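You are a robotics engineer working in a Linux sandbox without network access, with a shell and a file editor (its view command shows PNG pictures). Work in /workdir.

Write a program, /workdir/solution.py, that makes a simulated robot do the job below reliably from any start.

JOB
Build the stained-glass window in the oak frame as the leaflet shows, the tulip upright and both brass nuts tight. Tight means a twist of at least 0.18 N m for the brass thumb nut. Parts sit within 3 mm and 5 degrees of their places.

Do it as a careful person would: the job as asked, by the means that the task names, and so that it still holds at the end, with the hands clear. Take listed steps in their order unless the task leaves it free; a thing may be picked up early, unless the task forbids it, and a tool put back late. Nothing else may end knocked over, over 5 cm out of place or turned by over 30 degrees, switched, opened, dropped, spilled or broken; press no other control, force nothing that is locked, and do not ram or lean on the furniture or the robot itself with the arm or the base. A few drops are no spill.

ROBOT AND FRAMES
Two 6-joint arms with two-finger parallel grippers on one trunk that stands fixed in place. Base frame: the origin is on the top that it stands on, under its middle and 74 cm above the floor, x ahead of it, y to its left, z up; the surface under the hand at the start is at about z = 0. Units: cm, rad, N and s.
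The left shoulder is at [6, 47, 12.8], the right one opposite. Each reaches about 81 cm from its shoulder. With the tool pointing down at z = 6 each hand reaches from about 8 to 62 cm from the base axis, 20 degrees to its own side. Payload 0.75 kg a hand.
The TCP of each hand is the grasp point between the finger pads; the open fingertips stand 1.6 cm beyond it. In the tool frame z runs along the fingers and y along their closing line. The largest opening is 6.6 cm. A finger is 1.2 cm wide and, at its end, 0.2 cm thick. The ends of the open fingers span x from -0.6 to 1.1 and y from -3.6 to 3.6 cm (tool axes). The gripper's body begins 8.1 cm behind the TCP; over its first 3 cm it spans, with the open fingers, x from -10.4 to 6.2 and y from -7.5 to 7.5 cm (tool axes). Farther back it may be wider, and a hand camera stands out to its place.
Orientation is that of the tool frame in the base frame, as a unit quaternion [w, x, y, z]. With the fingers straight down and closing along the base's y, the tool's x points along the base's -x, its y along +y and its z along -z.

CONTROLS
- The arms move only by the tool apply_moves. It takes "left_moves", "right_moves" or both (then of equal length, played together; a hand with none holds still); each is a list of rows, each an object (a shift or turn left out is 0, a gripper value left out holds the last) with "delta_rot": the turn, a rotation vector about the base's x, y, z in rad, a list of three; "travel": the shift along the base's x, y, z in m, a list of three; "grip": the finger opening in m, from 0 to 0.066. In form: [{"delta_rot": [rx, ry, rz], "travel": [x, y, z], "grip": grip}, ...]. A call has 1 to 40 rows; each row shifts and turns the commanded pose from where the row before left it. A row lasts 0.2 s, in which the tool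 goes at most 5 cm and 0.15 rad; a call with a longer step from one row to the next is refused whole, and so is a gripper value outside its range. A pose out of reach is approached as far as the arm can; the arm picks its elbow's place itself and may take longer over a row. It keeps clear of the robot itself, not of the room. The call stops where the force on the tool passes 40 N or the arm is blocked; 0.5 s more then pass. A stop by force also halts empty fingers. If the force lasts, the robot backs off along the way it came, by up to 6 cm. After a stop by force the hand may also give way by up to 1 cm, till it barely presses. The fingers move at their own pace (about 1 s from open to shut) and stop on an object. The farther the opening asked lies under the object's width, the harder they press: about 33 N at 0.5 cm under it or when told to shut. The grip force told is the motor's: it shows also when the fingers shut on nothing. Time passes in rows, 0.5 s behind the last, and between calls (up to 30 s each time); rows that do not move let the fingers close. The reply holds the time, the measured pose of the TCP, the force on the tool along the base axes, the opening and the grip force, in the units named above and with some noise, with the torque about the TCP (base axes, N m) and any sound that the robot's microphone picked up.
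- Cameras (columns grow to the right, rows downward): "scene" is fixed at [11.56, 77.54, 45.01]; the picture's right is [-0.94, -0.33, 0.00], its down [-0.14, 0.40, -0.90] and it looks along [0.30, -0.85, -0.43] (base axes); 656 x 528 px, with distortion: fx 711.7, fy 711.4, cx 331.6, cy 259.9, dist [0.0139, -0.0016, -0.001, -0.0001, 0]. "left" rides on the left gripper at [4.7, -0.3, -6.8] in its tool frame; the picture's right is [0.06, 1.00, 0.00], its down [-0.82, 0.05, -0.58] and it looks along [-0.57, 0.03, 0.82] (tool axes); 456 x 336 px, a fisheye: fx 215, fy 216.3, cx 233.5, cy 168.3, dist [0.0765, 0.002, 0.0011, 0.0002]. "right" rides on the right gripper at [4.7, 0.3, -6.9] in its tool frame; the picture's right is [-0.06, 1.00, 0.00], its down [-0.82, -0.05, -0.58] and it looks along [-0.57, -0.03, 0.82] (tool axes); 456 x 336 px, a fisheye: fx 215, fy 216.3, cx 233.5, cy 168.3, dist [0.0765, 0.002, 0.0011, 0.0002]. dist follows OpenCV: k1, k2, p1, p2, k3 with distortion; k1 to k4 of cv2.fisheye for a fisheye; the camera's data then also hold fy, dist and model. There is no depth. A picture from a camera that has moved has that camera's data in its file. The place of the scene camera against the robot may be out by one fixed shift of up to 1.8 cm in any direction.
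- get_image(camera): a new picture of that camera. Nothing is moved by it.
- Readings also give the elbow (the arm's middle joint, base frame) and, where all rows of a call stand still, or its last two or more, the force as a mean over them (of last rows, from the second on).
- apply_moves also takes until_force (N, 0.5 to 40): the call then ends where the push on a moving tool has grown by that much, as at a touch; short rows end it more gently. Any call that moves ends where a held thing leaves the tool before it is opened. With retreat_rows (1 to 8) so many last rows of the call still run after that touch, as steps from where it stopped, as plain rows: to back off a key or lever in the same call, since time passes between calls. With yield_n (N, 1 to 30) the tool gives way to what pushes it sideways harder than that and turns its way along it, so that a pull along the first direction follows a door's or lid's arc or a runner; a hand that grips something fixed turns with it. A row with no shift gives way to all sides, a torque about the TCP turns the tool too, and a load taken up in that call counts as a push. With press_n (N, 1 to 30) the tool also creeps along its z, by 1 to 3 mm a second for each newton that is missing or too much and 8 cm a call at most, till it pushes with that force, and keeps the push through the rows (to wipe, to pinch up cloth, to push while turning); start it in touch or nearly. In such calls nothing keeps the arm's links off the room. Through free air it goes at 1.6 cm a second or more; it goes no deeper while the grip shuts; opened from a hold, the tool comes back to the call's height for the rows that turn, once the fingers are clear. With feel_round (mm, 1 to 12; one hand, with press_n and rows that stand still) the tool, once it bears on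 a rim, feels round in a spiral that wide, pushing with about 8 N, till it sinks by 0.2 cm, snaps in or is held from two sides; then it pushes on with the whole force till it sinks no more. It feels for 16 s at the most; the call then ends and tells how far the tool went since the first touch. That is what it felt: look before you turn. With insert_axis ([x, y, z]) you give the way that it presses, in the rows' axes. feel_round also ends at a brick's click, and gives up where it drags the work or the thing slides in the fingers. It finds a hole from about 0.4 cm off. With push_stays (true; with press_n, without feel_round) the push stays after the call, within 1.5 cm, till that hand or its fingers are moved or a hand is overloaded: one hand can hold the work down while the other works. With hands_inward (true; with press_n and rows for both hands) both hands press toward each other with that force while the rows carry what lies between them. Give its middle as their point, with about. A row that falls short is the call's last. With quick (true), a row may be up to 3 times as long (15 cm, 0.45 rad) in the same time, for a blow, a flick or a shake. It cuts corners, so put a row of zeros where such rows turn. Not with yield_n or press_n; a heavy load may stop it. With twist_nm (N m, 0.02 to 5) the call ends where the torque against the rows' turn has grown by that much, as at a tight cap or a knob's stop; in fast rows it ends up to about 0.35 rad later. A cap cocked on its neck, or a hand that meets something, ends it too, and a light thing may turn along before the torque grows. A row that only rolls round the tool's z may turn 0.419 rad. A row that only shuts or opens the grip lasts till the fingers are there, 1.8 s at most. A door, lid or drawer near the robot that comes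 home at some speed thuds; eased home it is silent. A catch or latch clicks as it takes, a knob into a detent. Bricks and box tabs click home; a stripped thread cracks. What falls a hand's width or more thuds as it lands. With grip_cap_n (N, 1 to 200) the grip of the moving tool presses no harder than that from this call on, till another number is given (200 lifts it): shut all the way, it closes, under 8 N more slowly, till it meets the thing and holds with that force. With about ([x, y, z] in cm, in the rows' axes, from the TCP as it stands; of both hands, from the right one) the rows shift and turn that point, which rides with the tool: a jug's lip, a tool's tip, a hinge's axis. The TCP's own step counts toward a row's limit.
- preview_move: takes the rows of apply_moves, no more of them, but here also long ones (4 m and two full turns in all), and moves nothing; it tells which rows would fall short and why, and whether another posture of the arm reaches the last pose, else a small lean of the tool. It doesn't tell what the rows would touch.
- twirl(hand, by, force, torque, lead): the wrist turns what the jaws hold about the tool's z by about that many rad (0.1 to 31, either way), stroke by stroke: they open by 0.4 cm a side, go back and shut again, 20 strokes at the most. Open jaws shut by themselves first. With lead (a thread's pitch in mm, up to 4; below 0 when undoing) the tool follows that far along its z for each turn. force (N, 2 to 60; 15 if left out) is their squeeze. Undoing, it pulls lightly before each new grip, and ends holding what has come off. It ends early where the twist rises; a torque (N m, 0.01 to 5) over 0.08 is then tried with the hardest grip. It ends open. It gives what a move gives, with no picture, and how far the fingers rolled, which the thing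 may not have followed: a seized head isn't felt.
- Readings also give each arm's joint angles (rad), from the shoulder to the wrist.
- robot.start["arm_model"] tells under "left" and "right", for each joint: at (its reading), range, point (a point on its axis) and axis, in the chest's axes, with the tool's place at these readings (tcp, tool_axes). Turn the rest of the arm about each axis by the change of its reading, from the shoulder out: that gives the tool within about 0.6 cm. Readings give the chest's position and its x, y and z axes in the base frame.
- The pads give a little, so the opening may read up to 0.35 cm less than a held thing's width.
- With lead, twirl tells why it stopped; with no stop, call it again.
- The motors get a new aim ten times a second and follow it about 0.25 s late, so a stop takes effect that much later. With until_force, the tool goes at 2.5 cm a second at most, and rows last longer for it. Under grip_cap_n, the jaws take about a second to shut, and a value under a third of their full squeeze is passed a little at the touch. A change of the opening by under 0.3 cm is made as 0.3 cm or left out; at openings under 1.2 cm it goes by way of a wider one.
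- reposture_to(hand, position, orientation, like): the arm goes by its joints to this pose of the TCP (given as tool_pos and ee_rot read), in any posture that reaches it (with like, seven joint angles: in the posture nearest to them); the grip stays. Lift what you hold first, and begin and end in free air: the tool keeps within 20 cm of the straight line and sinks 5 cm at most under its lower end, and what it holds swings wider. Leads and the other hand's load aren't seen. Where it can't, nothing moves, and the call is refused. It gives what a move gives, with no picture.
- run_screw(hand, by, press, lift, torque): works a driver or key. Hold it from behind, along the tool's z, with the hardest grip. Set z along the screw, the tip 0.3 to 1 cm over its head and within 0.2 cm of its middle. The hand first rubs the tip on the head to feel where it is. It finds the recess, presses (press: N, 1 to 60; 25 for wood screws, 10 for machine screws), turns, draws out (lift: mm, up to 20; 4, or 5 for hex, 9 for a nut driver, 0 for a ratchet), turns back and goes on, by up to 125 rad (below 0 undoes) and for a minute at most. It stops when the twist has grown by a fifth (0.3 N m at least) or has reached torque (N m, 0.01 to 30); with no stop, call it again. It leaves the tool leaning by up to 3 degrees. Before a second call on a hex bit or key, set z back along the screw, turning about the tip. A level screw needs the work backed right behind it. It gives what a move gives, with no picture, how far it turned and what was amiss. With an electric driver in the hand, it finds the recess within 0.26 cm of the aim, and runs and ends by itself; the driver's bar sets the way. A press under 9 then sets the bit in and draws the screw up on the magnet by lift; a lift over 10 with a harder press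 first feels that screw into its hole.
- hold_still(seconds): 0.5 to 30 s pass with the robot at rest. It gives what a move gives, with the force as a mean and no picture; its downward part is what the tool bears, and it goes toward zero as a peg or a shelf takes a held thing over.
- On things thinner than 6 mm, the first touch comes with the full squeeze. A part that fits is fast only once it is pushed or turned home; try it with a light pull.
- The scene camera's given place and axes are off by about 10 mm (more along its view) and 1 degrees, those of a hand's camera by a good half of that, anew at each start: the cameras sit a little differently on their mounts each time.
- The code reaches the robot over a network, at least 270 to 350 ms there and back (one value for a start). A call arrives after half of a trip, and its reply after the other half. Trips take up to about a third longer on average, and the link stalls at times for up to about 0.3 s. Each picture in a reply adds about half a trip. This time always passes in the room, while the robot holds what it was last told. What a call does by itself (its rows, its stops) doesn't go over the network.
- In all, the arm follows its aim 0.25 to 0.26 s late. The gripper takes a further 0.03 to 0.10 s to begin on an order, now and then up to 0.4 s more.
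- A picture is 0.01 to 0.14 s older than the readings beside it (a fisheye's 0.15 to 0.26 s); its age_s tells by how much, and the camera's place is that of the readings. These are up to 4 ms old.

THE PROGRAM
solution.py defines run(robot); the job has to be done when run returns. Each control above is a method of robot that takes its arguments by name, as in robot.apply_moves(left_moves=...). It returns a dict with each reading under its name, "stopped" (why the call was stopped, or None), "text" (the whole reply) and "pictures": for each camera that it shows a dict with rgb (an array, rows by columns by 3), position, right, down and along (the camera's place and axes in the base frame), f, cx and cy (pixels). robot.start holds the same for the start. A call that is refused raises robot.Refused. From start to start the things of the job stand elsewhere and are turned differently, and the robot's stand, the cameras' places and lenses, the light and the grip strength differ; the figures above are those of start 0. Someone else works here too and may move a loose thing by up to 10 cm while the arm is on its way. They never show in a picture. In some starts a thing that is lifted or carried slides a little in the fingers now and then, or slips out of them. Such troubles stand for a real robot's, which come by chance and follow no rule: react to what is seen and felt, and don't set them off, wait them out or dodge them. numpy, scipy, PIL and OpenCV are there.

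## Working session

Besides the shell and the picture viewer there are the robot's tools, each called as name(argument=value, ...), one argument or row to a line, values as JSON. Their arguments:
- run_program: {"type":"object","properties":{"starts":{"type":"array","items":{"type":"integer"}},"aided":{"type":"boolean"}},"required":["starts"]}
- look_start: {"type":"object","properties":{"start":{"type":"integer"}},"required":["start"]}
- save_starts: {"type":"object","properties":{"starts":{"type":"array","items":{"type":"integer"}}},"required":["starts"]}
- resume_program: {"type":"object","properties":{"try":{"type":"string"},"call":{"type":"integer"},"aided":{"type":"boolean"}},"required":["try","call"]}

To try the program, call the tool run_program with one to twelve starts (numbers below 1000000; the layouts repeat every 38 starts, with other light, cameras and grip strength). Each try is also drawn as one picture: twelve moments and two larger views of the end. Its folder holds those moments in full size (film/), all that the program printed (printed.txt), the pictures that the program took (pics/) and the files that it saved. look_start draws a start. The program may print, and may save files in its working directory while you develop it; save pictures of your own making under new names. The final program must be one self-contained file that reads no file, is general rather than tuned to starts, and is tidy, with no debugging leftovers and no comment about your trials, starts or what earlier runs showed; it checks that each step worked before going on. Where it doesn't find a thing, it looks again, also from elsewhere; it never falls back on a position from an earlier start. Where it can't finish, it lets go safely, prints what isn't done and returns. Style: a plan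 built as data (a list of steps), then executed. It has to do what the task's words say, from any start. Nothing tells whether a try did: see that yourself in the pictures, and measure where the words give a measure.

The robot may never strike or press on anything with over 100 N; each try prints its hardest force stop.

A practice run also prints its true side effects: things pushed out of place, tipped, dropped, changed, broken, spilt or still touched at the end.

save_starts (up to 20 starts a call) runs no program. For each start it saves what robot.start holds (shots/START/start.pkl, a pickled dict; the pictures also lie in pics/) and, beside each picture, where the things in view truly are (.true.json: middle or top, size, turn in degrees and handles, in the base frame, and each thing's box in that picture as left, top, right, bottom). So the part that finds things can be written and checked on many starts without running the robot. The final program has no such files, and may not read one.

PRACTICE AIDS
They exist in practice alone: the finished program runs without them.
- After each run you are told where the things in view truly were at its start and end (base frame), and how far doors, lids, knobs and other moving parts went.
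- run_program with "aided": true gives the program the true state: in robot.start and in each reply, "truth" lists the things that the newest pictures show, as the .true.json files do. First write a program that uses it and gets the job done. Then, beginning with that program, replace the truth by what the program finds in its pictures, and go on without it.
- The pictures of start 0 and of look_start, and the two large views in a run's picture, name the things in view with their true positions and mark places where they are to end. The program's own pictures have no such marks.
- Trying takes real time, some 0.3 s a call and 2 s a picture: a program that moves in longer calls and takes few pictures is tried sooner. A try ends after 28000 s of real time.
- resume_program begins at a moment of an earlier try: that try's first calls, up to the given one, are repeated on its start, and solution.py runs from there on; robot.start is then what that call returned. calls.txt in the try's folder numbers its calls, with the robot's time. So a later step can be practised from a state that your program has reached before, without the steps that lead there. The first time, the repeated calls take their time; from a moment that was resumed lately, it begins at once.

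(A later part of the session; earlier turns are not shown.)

```bash
cd /workdir && cat src/57_survey.py src/60_plan.py
```

```text
# ---------------------------------------------------------------- finding everything

SURVEY_SPOTS = {'left': ((30, 22), (45, 12), (32, -3), (18, 5), (30, 32)),
                'right': ((30, -8), (48, -15), (45, -42), (25, -45), (12, -22), (28, -25))}
PANE_COLOURS = {'blue pane': (0.07, 0.05), 'amber pane': (0.36, -0.46),
                'leaf pane': (0.13, -0.22), 'tulip pane': (0.41, -0.11)}


class Survey:
    """Looks over the whole table and enters the things in the world."""

    def __init__(self, world, driver, eyes):
        self.world, self.driver, self.eyes = world, driver, eyes
        self.frame, self.rack, self.board, self.leaflet = (world.add(kind) for kind in (FRAME, RACK, BOARD, LEAFLET))
        self.stands = [self.frame, self.board, self.rack]
        self.panes = [world.add(PANE, self.rack, shift(x, y, BOARD_TOP), spread(0.08, 0.03, 0.01, 0.4, 0.05, 0.3))
                      for x, y in RACK_PLACES]
        for x, y in HOLDER_PLACES:
            world.add(LONG, self.board, shift(x, y, BOARD_TOP), spread(0.04, 0.04, 0.01, 0.5, 0.5, 1.5))
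        self.loose = [[world.add(kind) for _ in range(count)] for kind, count in ((RAIL, 1), (NUT, 2), (SHORT, 3))]

    def sweep(self, scatter):
        """Views from above of the whole table."""
        views = []
        for arm in self.world.arms:
            self.driver.park(arm.other)
            self.driver.grip(arm, WIDEST)
            for number, spot in enumerate(SURVEY_SPOTS[arm.side]):
                point = np.r_[spot + RANDOM.normal(0, scatter, 2), 0.0]
                if self.eyes.go_to_see(arm, [point], (32, 44), (62, 89), lambda backs: 25 * norm(backs[:, :2]), []):
                    views.append(self.eyes.snap(arm))
                    if number < 3:
                        self.eyes.measure_fingers(views[-1])
        return views

    def run(self, start):
        views = [self.eyes.snap(arm, start['pictures'][arm.side]) for arm in self.world.arms]
        for attempt in range(3):
            views = views[-6:] + self.sweep(4.0 * attempt)
            if self.enter(views):
                return
        raise Trouble('the frame, the rack or the strip board was not found')

    def enter(self, views):
        for stand in self.stands:
            if not stand.found and self.eyes.find([stand], views):
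                for view in self.eyes.best_views(views, stand, 9)[3:]:
                    self.eyes.measure(view, stand)
        if not (all(stand.found for stand in self.stands) and self.name_panes(views)):
            return False
        clear = [view for view in views if view.table is not GLARING]
        self.find_walls(clear)
        self.find_leaflet(clear)
        for things in self.loose:
            self.eyes.find(things, views)
        return True

    def search(self, thing):
        """Looks for a thing that is not where it was thought to be: about there, and then all over the table."""
        last, views = thing.middle() * (1, 1, 0), []
        facing = thing.world()[:3, 1] * (thing.kind is PANE and thing.parent is not None)
        for radius, count in ((13, 2), (20, 2)) if thing.found or thing.missing else ():
            for _ in range(count):
                point = last + RANDOM.normal(0, radius / 3 * (radius > 13), 3) * (1, 1, 0) + Z
                view = self.eyes.view_of([point], (26, 38), (50, 89),
                                         lambda backs: 10 * norm(backs[:, :2]) - 25 * np.abs(backs @ facing),
                                         self.world.shapes([thing] + self.stands[1:]), views)
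                views += [view] if view else []
            if views and self.recognise(thing, views, last, radius):
                return
        for scatter in (0.0, 5.0):
            if self.recognise(thing, self.sweep(scatter), last, np.inf):
                return
        raise Trouble(f'the {thing.name} is nowhere to be seen')

    def find_again(self, thing, views, centre, radius):
        """Finds a thing within a circle, with the heading nearest to its last; else leaves it as it was."""
        if thing.kind is PANE:
            return self.eyes.find_pane(thing, views, *((centre, radius) if radius < 30 else (np.array([30, -8]), 48)))
        before, last = self.world.save(), thing.world()
        if not self.eyes.find([thing], views, lambda spots: norm(spots[..., :2] - centre[:2]) < radius, True):
            self.world.restore(before)
            return False
        if thing.kind in (FRAME, RACK) and thing.place[:3, 0] @ last[:3, 0] < 0:
            self.world.relabel(thing, BOTH_WAYS[1])
        return True

    def recognise(self, thing, views, centre, radius):
        """Checks the stands in these views, and then looks for the thing: where it was, and then about."""
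        for stand in self.stands:
            if max(self.eyes.shown(view, stand) for view in views) > 40:
                quality, state = self.eyes.try_out(stand, None, stand.place, spread(0.5, 0.5, 0.01, 0.03, 0.03, 2), views)
                if quality > 0.5 or not self.find_again(stand, views, stand.middle(), 16) and quality > 0.35:
                    self.world.restore(state)
        if thing in self.stands:
            return not thing.missing
        if thing.parent and not thing.parent.missing:
            place = thing.place
            if thing.kind is PANE:
                likeness, seen = self.eyes.face(views, thing, thing.world(), 3.0).find(thing.name, np.arange(-180, 180, 5) * DEG)
                place = invert(thing.parent.world()) @ seen if likeness > LIKE else place
            quality, state = self.eyes.try_out(thing, thing.parent, place, spread(0.2, 0.1, 0.1, 1.5, 2.5, 1.5), views)
            if quality > 0.35:
                self.world.restore(state)
                return True
        elif thing.found and thing.kind is not PANE:
            spot, along = thing.middle()[:2], thing.world()[:2, thing.kind.shape.half.argmax()]
            place = shift(*spot, *support_height(self.world.shapes(), spot[None])) @ turn(Z, np.arctan2(along[1], along[0]))
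            quality, state = self.eyes.suppose(thing, place, views, thing.kind.rests)
            if quality > 0.55:
                self.world.restore(state)
                return True
        return self.find_again(thing, views, centre, radius)

    def name_panes(self, views):
        names = [step.part for step in PLAN if step.part in PANE_COLOURS]
        faces = [self.eyes.face_colours(pane, views) for pane in self.panes]
        if min(len(colours) for colours, _ in faces) < 60:
            return False
        misses = [[norm(colours.mean(0) - PANE_COLOURS[name]) ** 2 for name in names] for colours, _ in faces]
        for pane, index, face in zip(self.panes, linear_sum_assignment(misses)[1], faces):
            pane.name = names[index]
            set_upright(self.world, pane, *face)
        return True

    def find_leaflet(self, views):
        """The leaflet stands on the side of the paper's patch that faces the robot."""
        ground = Ground(list(map(self.eyes.aim, views)), self.world.shapes(), 0.0, PAPER, 0.5)
        _, labels, sizes, _ = cv2.connectedComponentsWithStats(np.uint8(ground.suits > 0.6))
        if len(sizes) < 2 or sizes[1:, -1].max() < 300 or not any(view.arm.side == 'left' for view in views):
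            self.world.room += UNSEEN_LEAFLET
            return
        paper = ground.points[labels == 1 + sizes[1:, -1].argmax()]
        feet = []
        for heading in np.arange(-135, -45, 1.0) * DEG:
            local = carry(turn(Z, -heading), paper)
            feet.append((local[local[:, 1] < local[:, 1].min() + 1.5], heading))
        foot, heading = max(feet, key=lambda entry: len(entry[0]))
        place = turn(Z, heading) @ shift((foot[:, 0].min() + foot[:, 0].max()) / 2, foot[:, 1].min() + 9.6)
        self.world.reset(self.leaflet, None, place, spread(0.5, 0.5, 0.01, 0.03, 0.03, 1.0))

    def find_walls(self, views):
        """The walls stand just beyond where the table is seen to end."""
        ground = Ground(list(map(self.eyes.aim, views)), self.world.shapes(), 0.0, TABLE, 0.5)
        table, (x, y, _) = ground.suits > 0.6, ground.points.transpose(2, 0, 1)
        rows, columns = table.sum(1) > 30, (table & (y < 0)).sum(0) > 30
        seen = rows.any() and columns.any() and any(view.arm.side == 'right' for view in views)
        walls = (y[rows].min() - 3.5, x[:, columns].max() - 0.5) if seen else ()
        self.world.room = room_shapes(*walls, neighbour=self.rack.middle()[1] + 20)


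def set_upright(world, pane, colours, heights):
    """Turns a pane's own axes over if its tulip or its leaves show that it stands on its head."""
    marks = {'tulip pane': colours[:, 0], 'leaf pane': colours[:, 1]}.get(pane.name)
    if marks is not None and len(marks) > 20 and np.corrcoef(marks, heights)[0, 1] < -0.1:
        world.relabel(pane, half_turns(PANE_HEIGHT / 2)[1])


# ---------------------------------------------------------------- choosing grips

# A part comes straight down to its seat. `entry` is how high above it the part first meets its
# guides, and `drop` from how high it may slide home where the hand cannot follow it.
Seat = namedtuple('Seat', 'place entry drop')
# A pick tells the tool's pose against the thing and its opening; the grip is the hold after it has shut.
Pick = namedtuple('Pick', 'cost arm grip tool opening')
# A loose thing may be taken askew, for the closing fingers turn it into line.
Style = namedtuple('Style', 'cost room yaw tilt')
STYLES = sorted(Style(narrow + 0.12 * abs(yaw) + 0.16 * abs(tilt), room, yaw * DEG, tilt * DEG)
                for narrow, room in ((0, 2.0), (0.5, 1.3)) for yaw in (0, -18, 18, -32, 32) for tilt in (0, -12, 12, -24, 24))
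HOVER, STAND_OFF, SOFT_DROP = 2.0, 5.0, 7.5
HAND_OVER_COST, PUT_DOWN_COST = 6.0, 9.0
NUT_OPENING, STROKE_STEP = 3.6, 10 * DEG


def opening_for(grip, room=2.0):
    return round(min(grip.width + room, WIDEST), 1)


def lift_for(thing):
    """How far a thing has to rise to be free of what it rests in."""
    if thing.parent and thing.parent.kind is FRAME:
        return STUD_TOP + 0.5 - carry(thing.place, thing.kind.shape.corners)[:, 2].min()
    return 4.5 if thing.kind is LONG else 3.8 if thing.kind is PANE else 3.0


def raised(places, heights):
    """Each of the poses at each of the heights above it."""
    return np.array([shift(z=height) for height in heights]) @ places[:, None]


def by_width(grips):
    """The numbers of the grips, in groups of one width."""
    return {width: [number for number, grip in enumerate(grips) if grip.width == width]
            for width in {grip.width for grip in grips}}


def nearness(gaps, margin):
    """What it costs to come so near to an obstacle."""
    return np.where(gaps > margin, 1.2 * np.maximum(1.5 - gaps, 0) ** 2 + 30 * np.maximum(0.35 - gaps, 0) ** 2, np.inf)


def strain(room):
    """What it costs to come so near to a joint's limit."""
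    return np.where(room > 0.01, 75 * np.maximum(0.2 - room, 0) ** 2 + 2500 * np.maximum(0.07 - room, 0) ** 2, np.inf)


def path_costs(arm, tools, obstacles, opening, margin):
    """For rows of poses: what each pose costs for being near an obstacle or a joint's limit."""
    joints = arm.joints_for(tools)
    room = joint_room(arm.side, joints)
    gaps, usable = np.full(room.shape, -1.0), (room > 0.01).all(1) & (np.ptp(joints, axis=1) < 1.5).all(1)
    if usable.any():
        gaps[usable] = clearance(arm, joints[usable].reshape(-1, 6), obstacles, opening, cap=1.5).reshape(-1, tools.shape[1])
    return nearness(gaps, margin) + strain(room)


def table_costs(tools, opening):
    """What poses cost for bringing the hand's body or the wrist near the table."""
    corners = hand_shape(opening).corners
    body = np.r_[corners[corners[:, 2] < -2], box(4.5, 4.5, (-HAND - 4, -HAND), BLACK).corners]
    return nearness(carry(tools, body)[..., 2].min(1), 0.2)


def second_holds(kind, held, grips):
    """For each of the grips the tool poses with which another hand can take it beside the one that holds."""
    tools = np.array([twin @ grip.tool for grip in grips for twin in kind.twins])
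    free = norm(carry(tools, -12 * Z[None])[:, 0] - carry(held.tool, -12 * Z)) > 15
    giver = [(hand_shape(opening_for(held, 1.0)), held.tool)]
    for (width, group), back in itertools.product(by_width(grips).items(), (0, 2, 4)):
        rows = free & np.isin(np.arange(len(tools)) // len(kind.twins), group)
        if rows.any():
            free[rows] = shape_clearance(hand_shape(opening_for(grips[group[0]])), tools[rows] @ shift(z=-back), giver, 1.0) > 0.5
    return [own[usable] for own, usable in zip(tools.reshape(len(grips), -1, 4, 4), free.reshape(len(grips), -1))]


class Planner:
    """Chooses hands and grips. It leaves the idle arm out of account, as that makes room when asked."""

    def __init__(self, world):
        self.world, self.passes = world, {}

    def surroundings(self, thing):
        return self.world.room + self.world.shapes([thing])

    def picks(self, thing, place, arm, style=STYLES[0]):
        """For each of the kind's grips the best way to take the thing from that place."""
        kind, scene, result = thing.kind, self.world.shapes([thing]), {}
        obstacles = self.surroundings(thing)[1:] + [(kind.shape, place)]
        heights = carry(place, kind.shape.corners)[:, 2]
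        for width, group in by_width(kind.grips).items():
            opening = opening_for(kind.grips[group[0]], style.room)
            holds = place @ np.array([twin @ kind.grips[number].tool for number in group for twin in kind.twins])
            pads = poses(np.eye(3), carry(holds, PAD[None])[:, 0])
            tools = pads @ turn(Z, style.yaw) @ invert(pads) @ holds @ shift(*PAD) @ turn(X, style.tilt) @ shift(*-PAD)
            tips = carry(tools, fingertips(opening, opening + 1.0))
            floor = support_height(scene, tips.reshape(-1, 3)[:, :2]).reshape(len(tools), -1) + min(0.18, np.ptp(heights) / 5)
            lifts = poses(np.eye(3), np.maximum(floor - tips[..., 2], 0).max(1)[:, None] * Z)
            holds, tools = lifts @ holds, lifts @ tools
            depth = heights.max() - carry(tools, fingertips(width))[..., 2].reshape(-1, 2, 2).min(2).max(1)
            way = np.stack([tools @ shift(z=-STAND_OFF), tools @ shift(z=-STAND_OFF / 2), tools], 1)
            costs = path_costs(arm, way, obstacles, opening, 0.03).max(1) + 1.5 * (1 + tools[:, 2, 2]) + style.cost
            costs += table_costs(tools, opening)
            for failed in thing.failed_picks:
                costs += 3.0 * np.maximum(np.abs(tools[:, :3, 1] @ failed[:3, 1]) * (tools[:, :3, 2] @ failed[:3, 2]), 0) ** 12
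            costs += strain(joint_room(arm.side, arm.joints_for(shift(z=lift_for(thing)) @ tools))) / 2
            costs += np.where(depth > 0.25, 15 * np.maximum(0.7 - depth, 0), np.inf)
            for number, row in zip(group, np.arange(len(costs)).reshape(len(group), -1)):
                best, grip = row[costs[row].argmin()], kind.grips[number]
                result[number] = Pick(costs[best] + grip.cost, arm, grip._replace(tool=invert(place) @ holds[best]),
                                      invert(place) @ tools[best], opening)
        return [result[number] for number in range(len(kind.grips))]

    def placings(self, thing, seat, arm, grips):
        """For each grip: the cost of seating the thing, its pose there, and how high above that it is let go."""
        kind, obstacles = thing.kind, self.surroundings(thing)
        places = seat.place @ np.array(kind.twins)
        heights = np.r_[np.arange(0, min(seat.drop, seat.entry) + 0.1, 0.5), seat.entry, seat.entry + HOVER]
        result = [(np.inf, None, None)] * len(grips)
        for width, group in by_width(grips).items():
            group = [number for number in group if grips[number].seating < NEVER]
            if not group:
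                continue
            tools = np.array([place @ grips[number].tool for number in group for place in places])
            costs = path_costs(arm, raised(tools, heights), obstacles, width + 0.4, 0.15)
            worst = np.maximum.accumulate(costs[:, ::-1], 1)[:, :1:-1] + heights[:-2] + 6.0 * (heights[:-2] > SOFT_DROP)
            total = (worst.min(1) + 2.0 * (1 + tools[:, 2, 2]) * (kind is not LONG)).reshape(len(group), -1)
            for row, number in enumerate(group):
                twin = total[row].argmin()
                release = heights[worst[row * len(places) + twin].argmin()]
                result[number] = total[row, twin] + grips[number].seating, places[twin], release
        return result

    def outlook(self, thing, seat):
        """For each arm and each of the kind's grips: what it costs to seat the thing, with up to three hand-overs."""
        kind = thing.kind
        outlook = direct = {arm: np.array([cost for cost, _, _ in self.placings(thing, seat, arm, kind.grips)])
                            for arm in self.world.arms}
        if kind is not NUT and kind.name not in self.passes:
            self.passes[kind.name] = np.array([
                [grip.cost + HAND_OVER_COST if len(holds) else np.inf
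                 for grip, holds in zip(kind.grips, second_holds(kind, held, kind.grips))] for held in kind.grips])
        for _ in range(0 if kind is NUT else 3):
            outlook = {arm: np.minimum(direct[arm], (self.passes[kind.name] + outlook[arm.other]).min(1)) for arm in direct}
        return outlook

    def best_pick(self, thing, place, outlook, styles, limit=np.inf):
        """The pick that leads to the seat at the least cost, with that cost; or None."""
        least, best = min(costs.min() for costs in outlook.values()), None
        for style, arm in itertools.product(styles, self.world.arms):
            if style.cost + least + 1.0 < limit:
                for pick, later in zip(self.picks(thing, place, arm, style), outlook[arm]):
                    if pick.cost + later < limit:
                        limit, best = pick.cost + later, pick._replace(cost=pick.cost + later)
        return best

    def choose(self, things, outlook):
        """Which of these things to take, and how. One that lies loose may be put down and taken anew."""
        least, best, limit = min(costs.min() for costs in outlook.values()), (None, None), np.inf
        for styles, thing in itertools.product((STYLES[:2], STYLES[2:]), things):
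            later = outlook
            if thing.parent is None and thing.kind in (SHORT, NUT, RAIL):
                later = {arm: np.minimum(costs, least + PUT_DOWN_COST + 3.0) for arm, costs in outlook.items()}
            elif styles[0] is not STYLES[0]:
                continue
            pick = self.best_pick(thing, thing.world(), later, styles, limit)
            if pick:
                best, limit = (thing, pick), pick.cost
        return best

    def meeting(self, thing, giver, held, hold, count=2500):
        """The giver's readings at which the other hand can take the thing in that hold; or None."""
        taker, obstacles = giver.other, self.surroundings(thing)
        spots = RANDOM.uniform((14, -22, 16), (40, 22, 42), (count, 3))
        places = poses(Rotation.random(count, RANDOM).as_matrix(), spots) @ shift(*-thing.kind.shape.middle)
        givers, takers = (arm.joints_for(np.stack([places @ tool, places @ tool @ shift(z=-STAND_OFF)], 1))
                          for arm, tool in ((giver, held.tool), (taker, hold)))
        room = np.minimum(joint_room(giver.side, givers).min(1), joint_room(taker.side, takers).min(1))
        for index in np.argsort(-np.minimum(room, 0.35) + 0.002 * way_between(givers[:, 0], giver.joints))[:40]:
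            load = thing.kind.shape, invert(held.tool)
            if (room[index] > 0.08 and clearance(giver, givers[index], obstacles, load=load).min() > 2.9
                    and clearance(taker, takers[index], obstacles + giver.shapes(givers[index, 0])[:2]).min() > 2.9):
                return givers[index, 0]
        return None

    def takeover(self, thing, giver, held, outlook, limit):
        """The best pick for the other hand, with what it costs from there on, and the giver's readings for it."""
        grips = thing.kind.grips
        if thing.kind is NUT or not outlook[giver.other].min() + HAND_OVER_COST < limit:
            return None, None
        options = [(later + grip.cost + HAND_OVER_COST, grip, hold) for grip, later, holds
                   in zip(grips, outlook[giver.other], second_holds(thing.kind, held, grips)) for hold in holds]
        for cost, grip, hold in sorted(options, key=lambda option: option[0])[:12]:
            joints = self.meeting(thing, giver, held, hold) if cost < limit else None
            if joints is not None:
                return Pick(cost, giver.other, grip._replace(tool=hold), hold, opening_for(grip)), joints
        return None, None

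    def resting_places(self, thing, arm, held, count=600):
        """Free places on the table where the hand can lay the thing down as it holds it, the easiest first."""
        kind, obstacles = thing.kind, self.surroundings(thing)
        ways = [rest.place @ twin for rest in kind.rests if rest.rarity != TIPPED for twin in kind.twins[:4]]
        as_held = pose(thing.world()[:3, :3])
        ways.append(shift(z=-carry(as_held, kind.shape.corners)[:, 2].min()) @ as_held)
        which = RANDOM.integers(len(ways), size=count)
        places = poses(Rotation.from_rotvec(RANDOM.uniform(-np.pi, np.pi, (count, 1)) * Z).as_matrix(),
                       RANDOM.uniform((14, -38, 0), (48, 32, 0), (count, 3))) @ np.array(ways)[which]
        tools = shift(z=0.2) @ places @ held.tool
        costs = path_costs(arm, raised(tools, (0, STAND_OFF)), obstacles, opening_for(held, 1.0), 0.03).max(1)
        costs += 2.0 * (1 + tools[:, 2, 2]) + 20.0 * (which == len(ways) - 1) + 10.0 * (np.abs(places[:, 2, 2]) < 0.5)
        gaps = shape_clearance(kind.shape, places, obstacles[1:], 5.0)
        costs += np.where(gaps > 1.5, 5.0 - gaps, np.inf)
        return [places[index] for index in np.argsort(costs) if np.isfinite(costs[index])]

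    def stopover(self, thing, arm, held, outlook, limit):
        """The place to lay the thing down at, if taking it anew from there costs less than the limit; or None."""
        best, limit = None, limit - PUT_DOWN_COST
        if thing.kind in (SHORT, NUT, RAIL) and min(costs.min() for costs in outlook.values()) + 1.0 < limit:
            for number, place in enumerate(self.resting_places(thing, arm, held)[:60]):
                if best is not None and number >= 12:
                    break
                pick = self.best_pick(thing, place, outlook, STYLES[:1], limit)
                if pick:
                    best, limit = place, pick.cost
        return best

    def stroke(self, nut, seat):
        """The pick from which a nut on its stud is turned best, and the angle of the clockwise stroke from there."""
        obstacles, angles, best = self.surroundings(nut), -STROKE_STEP * np.arange(36), (np.inf, None, None)
        turns = np.array([turn(Z, angle) for angle in angles])
        for arm, grip in itertools.product(self.world.arms, NUT.grips):
            tools = seat.place @ turns @ grip.tool
            costs = path_costs(arm, raised(tools, (0.1, 0.7)), obstacles, NUT_OPENING, 0.03).max(1)
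            first = path_costs(arm, np.stack([tools, tools @ shift(z=-STAND_OFF)], 1), obstacles, NUT_OPENING, 0.03)[:, 1]
            jumps = np.abs(arm.joints_for(tools) - np.roll(arm.joints_for(tools), 1, 0)).max(1) > 3 * STROKE_STEP
            worst = np.maximum(costs, first) + 4.0 * (1 + grip.tool[2, 2])
            for steps in range(1, 19):
                worst = np.maximum(worst, np.roll(np.where(jumps, np.inf, costs + 4.0 * (1 + grip.tool[2, 2])), -steps))
                if steps >= 3 and worst.min() + 50 / steps < best[0]:
                    hold = turns[worst.argmin()] @ grip.tool
                    best = worst.min() + 50 / steps, Pick(0.0, arm, grip._replace(tool=hold), hold, NUT_OPENING), steps
        if best[1] is None:
            raise Trouble('no hand can turn the nut')
        return best[1], best[2] * STROKE_STEP
```

```bash
cd /workdir && cat src/70_work.py
```

```text
# ---------------------------------------------------------------- taking and passing things

class Hands:
    """Takes things, passes them from hand to hand and lets them go."""

    def __init__(self, world, driver, eyes):
        self.world, self.driver, self.eyes = world, driver, eyes

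    def in_hand(self, thing, *sigmas):
        """A covariance for a held thing from deviations in the tool's axes."""
        to_thing = adjoint(invert(thing.place) @ shift(*PAD))
        return to_thing @ spread(*sigmas) @ to_thing.T

    def sighted(self, view, thing):
        """Looks whether a thing, and the stand that it rests in, are where they were."""
        ease, stand = min(len(thing.failed_picks), 3), thing.parent
        enough = 0.35 - 0.05 * ease if thing.kind is PANE else 0.42 - 0.02 * ease
        if isinstance(stand, Arm):
            return self.eyes.measure(view, thing).quality > enough - 0.15
        if stand is None:
            to_thing = adjoint(invert(pose(thing.place[:3, :3], thing.place[:3, 3] - thing.middle())))
            doubts = [to_thing @ spread(size, size, size / 4, size, size, 6 * size) @ to_thing.T for size in (0.1, 0.7)]
            return self.eyes.follow(view, thing, doubts, enough).quality > enough
        if self.eyes.follow(view, stand, (STAYED, NUDGED)).quality > 0.6:
            enough -= 0.15
        return self.eyes.measure(view, thing).quality > enough

    def reach(self, thing, pick):
        """Brings the open fingers round a thing, looking at it on the way."""
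        arm = pick.arm
        self.driver.grip(arm, pick.opening)
        self.driver.travel(arm, arm.joints_for(thing.world() @ pick.tool @ shift(z=-STAND_OFF)))
        for back in (STAND_OFF, 2.6):
            self.driver.glide(arm, thing.world() @ pick.tool @ shift(z=-back))
            view = self.eyes.snap(arm)
            self.eyes.measure_fingers(view)
            if not self.sighted(view, thing):
                self.world.blanks += [thing.middle()] * (thing.parent is None)
                raise Trouble(f'the {thing.name} is not seen where it was')
        deeper = 0.12 * min(len(thing.failed_picks), 2) * (thing.parent is None)
        for _ in range(3):
            target = shift(z=-deeper) @ thing.world() @ pick.tool
            if not self.driver.glide(arm, target, 0.8) or norm(target[:3, 3] - arm.world()[:3, 3]) < 0.18:
                break
        if norm(target[:3, 3] - arm.world()[:3, 3]) > 0.6:
            raise Trouble(f'the fingers do not get round the {thing.name}')

    def shut_on(self, thing, pick):
        """Shuts the fingers. Their gap tells whether they hold the thing, and which way up a strip lay."""
        arm, grip, stand = pick.arm, pick.grip, thing.parent
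        self.driver.grip(arm, 0.0)
        if thing.kind in (SHORT, LONG) and grip.width < 2 and (arm.opening > 0.98) != (grip.width > 1):
            along = X if thing.kind is SHORT else Z
            quarter = shift(*thing.kind.shape.middle) @ turn(along, np.pi / 2) @ shift(*-thing.kind.shape.middle)
            width = 1.2 if arm.opening > 0.98 else 0.9
            held = Grip(quarter @ grip.tool, width, grip.cost, grip.seating if thing.kind is LONG else 0 if width < 1 else NEVER)
        else:
            held = grip
        if not max(held.width - 0.45, EMPTY) < arm.opening < held.width + 0.25:
            raise Trouble(f'the fingers missed the {thing.name}')
        off = twist_of(invert(pick.tool) @ invert(thing.world()) @ arm.world()) * (1, 0, 1, 0, 1, 0)
        arm.load, arm.grip = thing, held
        thing.home = (stand, thing.place) if stand and stand.kind else None
        self.world.reset(thing, arm, invert(held.tool @ twisted(off)), np.zeros((6, 6)))
        self.world.loosen(thing, self.in_hand(thing, 0.12, 0.03, 0.12, 1.0, 2.0, 1.0))
        if stand and stand.kind:
            self.world.loosen(stand, spread(0.3, 0.3, 0, 0, 0, 1.5))

    def grasp(self, thing, pick):
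        """Takes hold of a thing; if that fails, the hand opens and draws back."""
        try:
            self.reach(thing, pick)
            self.shut_on(thing, pick)
        except Trouble:
            thing.failed_picks += (thing.world() @ pick.tool,)
            thing.missing = not isinstance(thing.parent, Arm)
            self.driver.grip(pick.arm, pick.opening)
            self.back_off(pick.arm)
            raise

    def take(self, thing, pick):
        """Takes a thing and lifts it free; if it does not come, the hand lets it be."""
        arm, stand = pick.arm, thing.parent
        self.driver.park(arm.other)
        clear = thing.middle()[2] + lift_for(thing)
        self.grasp(thing, pick)
        for _ in range(3):
            self.driver.glide(arm, shift(z=clear - thing.middle()[2]) @ arm.world())
            self.check_hold(arm)
            if thing.middle()[2] > clear - 0.8:
                return
        if thing.middle()[2] < clear - 1.6:
            self.driver.relax(arm)
            self.let_go(arm, stand)
            thing.failed_picks, thing.missing = thing.failed_picks + (arm.world(),), True
            self.back_off(arm)
            raise Trouble(f'the {thing.name} does not come free')

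    def check_hold(self, arm):
        """Looks where the held thing now sits in the fingers, and gives that view."""
        view = self.eyes.snap(arm)
        self.see_held(view, arm.load)
        return view

    def see_held(self, view, thing):
        """Follows a held thing that may have slid in the fingers, and tells whether the view shows it well."""
        doubts = [self.in_hand(thing, move, 0, move, tilt, swing, tilt)
                  for move, tilt, swing in ((0.04, 0.2, 0.6), (0.35, 0.5, 7.0), (0.9, 0.5, 15.0))]
        if thing.kind is PANE and thing.parent.grip.width < 1:
            return view.arm is not thing.parent and self.see_motif(view, thing, doubts)
        seen = self.eyes.follow(view, thing, doubts)
        slide = self.eyes.slide_of(view, thing) if thing.kind is LONG and seen.quality > 0.45 else 0.0
        if slide:
            thing.place = thing.place @ shift(z=slide)
            self.world.loosen(thing, spread(0, 0, 0.25, 0, 0, 0))
            seen = self.eyes.measure(view, thing)
        return seen.quality > 0.45 and seen.amount > 6

    def see_motif(self, view, pane, doubts):
        """Finds a held pane by its motif, and then fits its edges."""
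        stayed, _ = self.eyes.face([view], pane, pane.world(), 0.4).find(pane.name, np.array([-4, 0, 4]) * DEG)
        likeness, place = self.eyes.face([view], pane, pane.world(), 4.0).find(pane.name, np.arange(-60, 61, 5) * DEG)
        if likeness > max(stayed + 0.07, LIKE):
            pane.place, doubts = invert(pane.parent.world()) @ place, doubts[1:]
        self.eyes.follow(view, pane, doubts[:2], 0.3 if likeness > LIKE else 0.45)
        return self.eyes.face([view], pane, pane.world(), 0.4).find(pane.name)[0] > max(likeness - 0.1, LIKE)

    def require_unmoved(self, thing, place):
        """Makes sure that a held thing still sits in the fingers about as it did."""
        slid = twist_of(shift(*-PAD) @ thing.place @ invert(place) @ shift(*PAD))
        if norm(slid[:3]) > 0.7 or norm(slid[3:]) > 8 * DEG:
            raise Trouble(f'the {thing.name} has slid in the fingers')

    def inspect(self, pane):
        """Looks at a held pane with the other hand's camera, for its own sees it only edge on."""
        arm, place, views = pane.parent, pane.place, []
        points = carry(pane.world(), PANE.shape.middle + 0.6 * (PANE.shape.corners - PANE.shape.middle))
        for _ in range(2):
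            self.eyes.go_to_see(arm.other, points, (16, 32), (-20, 85), lambda backs: -25 * np.abs(backs @ pane.world()[:3, 1]),
                                self.world.shapes([pane]), views)
            views.append(self.eyes.snap(arm.other))
            if self.see_held(views[-1], pane):
                break
        self.require_unmoved(pane, place)

    def held_grip(self, arm):
        return arm.grip._replace(tool=invert(arm.load.place))

    def let_go(self, arm, parent, room=0.8):
        thing, arm.load = arm.load, None
        self.world.attach(thing, parent)
        self.driver.grip(arm, opening_for(arm.grip, room))

    def back_off(self, arm, distance=STAND_OFF):
        """Draws the hand away, the clearest way between straight back and straight up."""
        tool, obstacles = arm.world(), self.world.obstacles(arm)
        ways = [unit(share * Z - (1 - share) * tool[:3, 2] + 0.01 * X) for share in (0, 0.25, 0.5, 0.75, 1)]
        paths = [straight(arm, tool, shift(*way * distance) @ tool) for way in ways]
        marks = []
        for joints in paths:
            gaps = clearance(arm, joints[1:], obstacles, cap=1.0)
            marks.append(gaps.min() + gaps.mean() + 20 * min(joint_room(arm.side, joints).min(), 0))
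        self.driver.follow(arm, paced(arm.side, within_limits(arm.side, paths[np.argmax(marks)]), 1.5, 0.09))

    def hand_over(self, thing, pick, meeting):
        giver, taker = pick.arm.other, pick.arm
        self.driver.park(taker)
        self.driver.travel(giver, meeting)
        place = thing.place
        self.check_hold(giver)
        self.require_unmoved(thing, place)
        if thing.kind is PANE and giver.grip.width < 1:
            self.inspect(thing)
        self.grasp(thing, pick)
        giver.load = None
        self.driver.grip(giver, opening_for(giver.grip, 1.0))
        self.driver.glide(giver, giver.world() @ shift(z=-STAND_OFF))
        self.check_hold(taker)

    def put_down(self, arm, place):
        thing = arm.load
        self.driver.park(arm.other)
        self.driver.travel(arm, arm.joints_for(shift(z=STAND_OFF) @ place @ invert(thing.place)))
        self.check_hold(arm)
        for height in (1.0, 0.05):
            self.driver.glide(arm, shift(z=height) @ place @ invert(thing.place), 0.7)
        self.let_go(arm, None, 1.0)
        self.world.reset(thing, None, place, spread(0.3, 0.3, 0.2, 3, 3, 3))
        self.back_off(arm)


# ---------------------------------------------------------------- fitting the parts

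LOOKS, PECKS_A_LOOK = 6, 4
FREE_PUSH, TOUCH_PUSH = 7.0, 7.5
AIMS = 0.03 * (np.indices((27, 27)).reshape(2, -1).T - 13)
PITCH, NUT_START, NUT_FLATS = 0.1, 0.6, 2.33
RUN_DOWN_TWIST, TIGHT_TWIST = 0.22, 0.33


class Fitting:
    """Brings a held part into its place in the frame."""

    def __init__(self, world, driver, eyes, planner, hands, frame):
        self.world, self.driver, self.eyes, self.planner, self.hands = world, driver, eyes, planner, hands
        self.frame, self.turns = frame, 0.0

    def seat(self, step):
        height, place = step.place[2, 3], self.frame.world() @ step.place
        if step.action == 'stand':
            return Seat(place, BASE_TOP - height, 0)
        if step.part == SHORT.name:
            return Seat(place, POST_TOP + 0.6 - height, 7)
        if step.action == 'slide':
            return Seat(place, POST_TOP - height, 11 if height == BASE_TOP else 4)
        return Seat(place, STUD_TOP - height, 0)

    def built(self):
        return [thing for thing in self.world.things if thing.built]

    def see_frame(self, views):
        """Fits the frame and what stands in it to these views."""
        fits = []
        for view in views:
            fits.append(self.eyes.follow(view, self.frame, (STAYED, NUDGED)))
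            for thing in self.built():
                if thing.kind in (LONG, RAIL):
                    self.eyes.measure(view, thing)
        fits = [seen for seen in fits if seen.amount > 25]
        if fits and max(seen.quality for seen in fits) < 0.35:
            self.frame.missing = True
            raise Trouble('the frame is not seen where it was')

    def watch(self, part):
        """Looks at the held part and the frame with both cameras; gives the other's view and whether it shows the part."""
        own, other = self.hands.check_hold(part.parent), self.eyes.snap(part.parent.other)
        self.see_frame([own, other])
        return other, self.hands.see_held(other, part)

    def goal(self, step, part, height, aside=(0, 0)):
        """The tool's pose that holds the part so high over its place."""
        return self.frame.world() @ shift(*aside, height) @ step.place @ invert(part.place)

    def miss(self, step, part, joints=None):
        """Where the part's two lower ends are against their places, in the frame's axes; now or at those readings."""
        ends = np.array([(x, 0, 0) for x in part.kind.shape.bounds[:, 0] * (part.kind is not NUT)])
        place = part.world() if joints is None else part.parent.tool_at(joints) @ part.place
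        return carry(invert(self.frame.world() @ step.place) @ place, ends) - ends

    def height(self, step, part):
        return self.miss(step, part)[:, 2].mean()

    def bring_over(self, step, part):
        """Takes the part over its place, and gives the height at which it is to be let go."""
        arm, seat = part.parent, self.seat(step)
        cost, place, release = self.planner.placings(part, seat, arm, [self.hands.held_grip(arm)])[0]
        if not np.isfinite(cost):
            raise Trouble(f'the {part.name} cannot be seated as it is held')
        self.world.relabel(part, invert(invert(seat.place) @ place))
        self.driver.park(arm.other)
        self.driver.travel(arm, arm.joints_for(self.goal(step, part, seat.entry + HOVER)))
        return release

    def observe(self, step, part, release, earlier):
        """Takes the other camera to where it sees the part enter, otherwise than in the earlier views."""
        arm, seat = part.parent, self.seat(step)
        ends = part.kind.shape.bounds[:, 0] * (0.9 if part.kind is not NUT else 0)
        spots = [(x, 0, 0.3) for x in ends] + [(0, 0, 5.5)] * (part.kind is PANE)
        points = carry(shift(z=seat.entry) @ seat.place, np.array(spots))
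        own = unit(arm.camera.world()[:3, 3] - points.mean(0))
        keep_off = [shape for height in (seat.entry, (seat.entry + release) / 2, release)
                    for shape in arm.shapes(arm.joints_for(self.goal(step, part, height)))]
        across = seat.place[:3, 1] * (step.action != 'stand' and not earlier)
        self.driver.grip(arm.other, WIDEST)
        self.eyes.go_to_see(
            arm.other, points, (14, 38), (10, 65), lambda backs: 8 * (backs @ own) ** 2 - 8 * (backs @ across) ** 2,
            self.world.shapes([part]), earlier, keep_off)

    def hover(self, step, part, height, aim):
        for _ in range(4):
            self.driver.settle(part.parent, self.goal(step, part, height, aim), -Z)
            if np.abs(self.miss(step, part)[:, :2] - aim).max() < 0.07 or part.parent.push > FREE_PUSH + TOUCH_PUSH:
                break

    def press(self, step, part, level, aim):
        """Lowers the part slowly toward a level, and gives the height that it reaches."""
        arm = part.parent
        way = straight(arm, arm.world(), self.goal(step, part, level, aim))
        self.driver.follow(arm, paced(arm.side, way, 0.5, 0.03), touching=True)
        return self.height(step, part)

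    def feel_stud(self, step, nut, top):
        """Touches the stud's top with the nut's rim, and gives the height at which that happens."""
        aside = 0.75 * (invert(self.frame.world()) @ nut.parent.world())[:2, 1]
        self.hover(step, nut, top + 0.5, aside)
        touch = self.press(step, nut, top - 0.55, aside)
        self.driver.glide(nut.parent, self.goal(step, nut, top + 0.8, aside), 0.8)
        return np.clip(touch, top - 0.3, top + 0.3)

    def next_aim(self, step, part, touches):
        """Where the mouth most likely is, given the readings at which the part did not go in, each with its weight."""
        odds = np.exp(-0.5 * (norm(AIMS) / 0.15) ** 2)
        for joints, weight in touches:
            odds *= 1 - weight * np.exp(-0.5 * (norm(AIMS - self.miss(step, part, joints)[:, :2].mean(0)) / 0.07) ** 2)
        return AIMS[(np.exp(-0.5 * (norm(AIMS - AIMS[:, None]) / 0.06) ** 2) @ odds).argmax()]

    def goes_in(self, step, part, mouth, aim, touch):
        """Lowers the part into the mouth. Tells whether it sank without a touch, and is then seen to be inside."""
        levels = mouth - np.array([0.55] if part.kind is NUT else [0.65, 1.2]) - 0.3 * (part.kind is SHORT)
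        if not all(self.press(step, part, level, aim) < level + 0.24 and part.parent.push < touch for level in levels):
            return False
        self.watch(part)
        *aside, height = self.miss(step, part).mean(0)
        return height < levels[-1] + 0.6 and np.abs(aside).max() < 0.55

    def enter(self, step, part, release):
        """Pecks with the part at its guides' mouth until it goes in, and looks anew after every few pecks."""
        arm, held, views, touches = part.parent, part.place, [], []
        for look in range(LOOKS):
            mouth = self.seat(step).entry
            self.observe(step, part, release, views)
            view, seen = self.watch(part)
            views.append(view)
            self.hands.require_unmoved(part, held)
            if not seen and look < LOOKS / 2:
                continue
            self.driver.settle(arm, self.goal(step, part, mouth + 0.6), -Z)
            touch = min(arm.push, FREE_PUSH) + TOUCH_PUSH
            self.watch(part)
            if part.kind is NUT:
                mouth = self.feel_stud(step, part, mouth)
            for _ in range(PECKS_A_LOOK):
                aim = self.next_aim(step, part, touches)
                self.hover(step, part, mouth + 0.35, aim)
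                over = arm.joints
                if arm.push > touch:
                    mouth += 0.4
                elif self.goes_in(step, part, mouth, aim, touch):
                    return aim
                else:
                    touches += [(over, 0.7), (arm.joints, 0.35)]
                self.driver.glide(arm, self.goal(step, part, mouth + 0.8, aim), 0.8)
        raise Trouble(f'the {part.name} does not go in')

    def lower(self, step, part, height, aim):
        """Lowers the part in its guides a little at a time; if the hand is held up near the end, that will do."""
        top, seat = self.height(step, part), self.seat(step)
        for level in np.linspace(top, height, int((top - height) / 2.0) + 2)[1:] if top > height else ():
            self.driver.glide(part.parent, self.goal(step, part, level, aim), 0.8)
            if self.height(step, part) > max(seat.drop, 1.2, level + 0.45):
                raise Trouble(f'the {part.name} jams')
            if self.height(step, part) > level + 0.45:
                return self.driver.relax(part.parent)

    def insert(self, step, part):
        """Brings the part into its guides, lowers it as far as the hand can, lets it go and looks where it is."""
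        arm, release = part.parent, self.bring_over(step, part)
        try:
            aim = self.enter(step, part, release)
            if part.kind is not NUT:
                self.lower(step, part, max(release, 0.35), aim)
        except Trouble:
            if arm.load:
                self.driver.glide(arm, shift(z=self.seat(step).entry + HOVER - self.height(step, part)) @ arm.world())
                raise
        top, self.turns = self.height(step, part), 0.0
        if arm.load:
            self.hands.let_go(arm, self.frame)
        self.world.loosen(self.frame, spread(0.05, 0.05, 0, 0, 0, 0.2))
        self.hands.back_off(arm)
        self.locate(step, part, [NUT_START] if part.kind is NUT else np.arange(0, top + 0.1, 0.6))

    def locate(self, step, part, heights):
        """Looks at which of these heights over its place the part has come to rest; it is expected at the first."""
        doubt = spread(0.03, 0.03, 0.03, 0.05, 0.05, 1.5) if part.kind is LONG else spread(
            0.08, 0.08, 0.2, 6 if part.kind is SHORT else 1, 1, 1)
        self.world.reset(part, self.frame, shift(z=heights[0]) @ step.place, doubt)
        points = carry(part.world(), part.kind.shape.middle + 0.7 * (part.kind.shape.corners[::3] - part.kind.shape.middle))
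        across, views, fresh = self.frame.world()[:3, 1], [], [self.eyes.snap(arm) for arm in self.world.arms]
        for attempt in range(4):
            self.see_frame(fresh)
            views += fresh
            trials = [self.eyes.try_out(part, self.frame, shift(z=height) @ step.place, doubt, views) for height in heights]
            marks = np.array([quality for quality, _ in trials]) - 0.1 * (np.arange(len(trials)) > 0)
            if marks.argmax() == 0 and marks[0] > 0.5 - 0.08 * attempt or marks.max() > 0.4 and attempt > 1:
                self.world.restore(trials[marks.argmax()][1])
                if marks.argmax() > 0:
                    raise Trouble(f'the {part.name} has stuck above its place')
                return
            view = attempt < 3 and self.eyes.view_of(points, (15, 34), (5, 55), lambda backs: -12 * (backs @ across) ** 2,
                                                     self.world.shapes([part]), views[2:])
            fresh = [view] if view else []
        self.world.lose(part)
        raise Trouble(f'the {part.name} is not seen in its place')

    def stroke(self, step, pick, height, angle, twist):
        """Shuts the fingers on the nut and turns it clockwise. Gives how far, and whether it came to that twist."""
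        arm = pick.arm

        def swing(first, last, level, **options):
            seat = self.frame.world() @ shift(z=level) @ step.place
            tools = np.array([seat @ turn(Z, -heading) @ pick.tool for heading in np.linspace(first, last, 20)])
            return self.driver.follow(arm, paced(arm.side, arm.joints_for(tools), 1.5, 0.13), **options)

        def heading():
            offset = invert(self.frame.world() @ step.place) @ arm.world() @ invert(pick.tool)
            return (np.pi / 2 - np.arctan2(offset[1, 0], offset[0, 0])) % (2 * np.pi) - np.pi / 2

        swing(heading(), 0.0, height)
        self.driver.grip(arm, 0.0)
        gripped = abs(arm.opening - NUT_FLATS) < 0.35
        if gripped:
            swing(0.0, angle, max(height - PITCH * angle / (2 * np.pi), 0), touching=True, twist_nm=twist)
        turned, stop = heading(), self.driver.stop or ''
        self.driver.grip(arm, pick.opening)
        if not gripped:
            raise Trouble('the fingers missed the nut')
        return turned, 'torque' in stop

    def screw(self, step, nut):
        """Runs a nut down its stud, counting the turns, and tightens it until it stops stroke after stroke."""
        pick, angle = self.planner.stroke(nut, self.seat(step))
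        arm, stops = pick.arm, []
        self.driver.park(arm.other)
        try:
            self.hands.reach(nut, pick)
            while sum(stops[-5:]) < (3 if self.turns > 0.8 * NUT_START / PITCH else 5):
                if self.turns > NUT_START / PITCH + 3 or len(stops) > 100:
                    self.turns = 0.7 * NUT_START / PITCH
                    raise Trouble('the nut does not get tight')
                turned, stopped = self.stroke(step, pick, max(NUT_START - PITCH * self.turns, 0), angle,
                                              TIGHT_TWIST if any(stops[-1:]) else RUN_DOWN_TWIST)
                stops.append(stopped)
                self.turns += turned / (2 * np.pi)
                nut.place = shift(z=max(NUT_START - PITCH * self.turns, 0)) @ step.place
                if len(stops) % 3 == 2:
                    self.see_frame([self.eyes.snap(arm)])
        finally:
            self.hands.back_off(arm)
        self.locate(step, nut, [0.0, NUT_START + 0.1])
```

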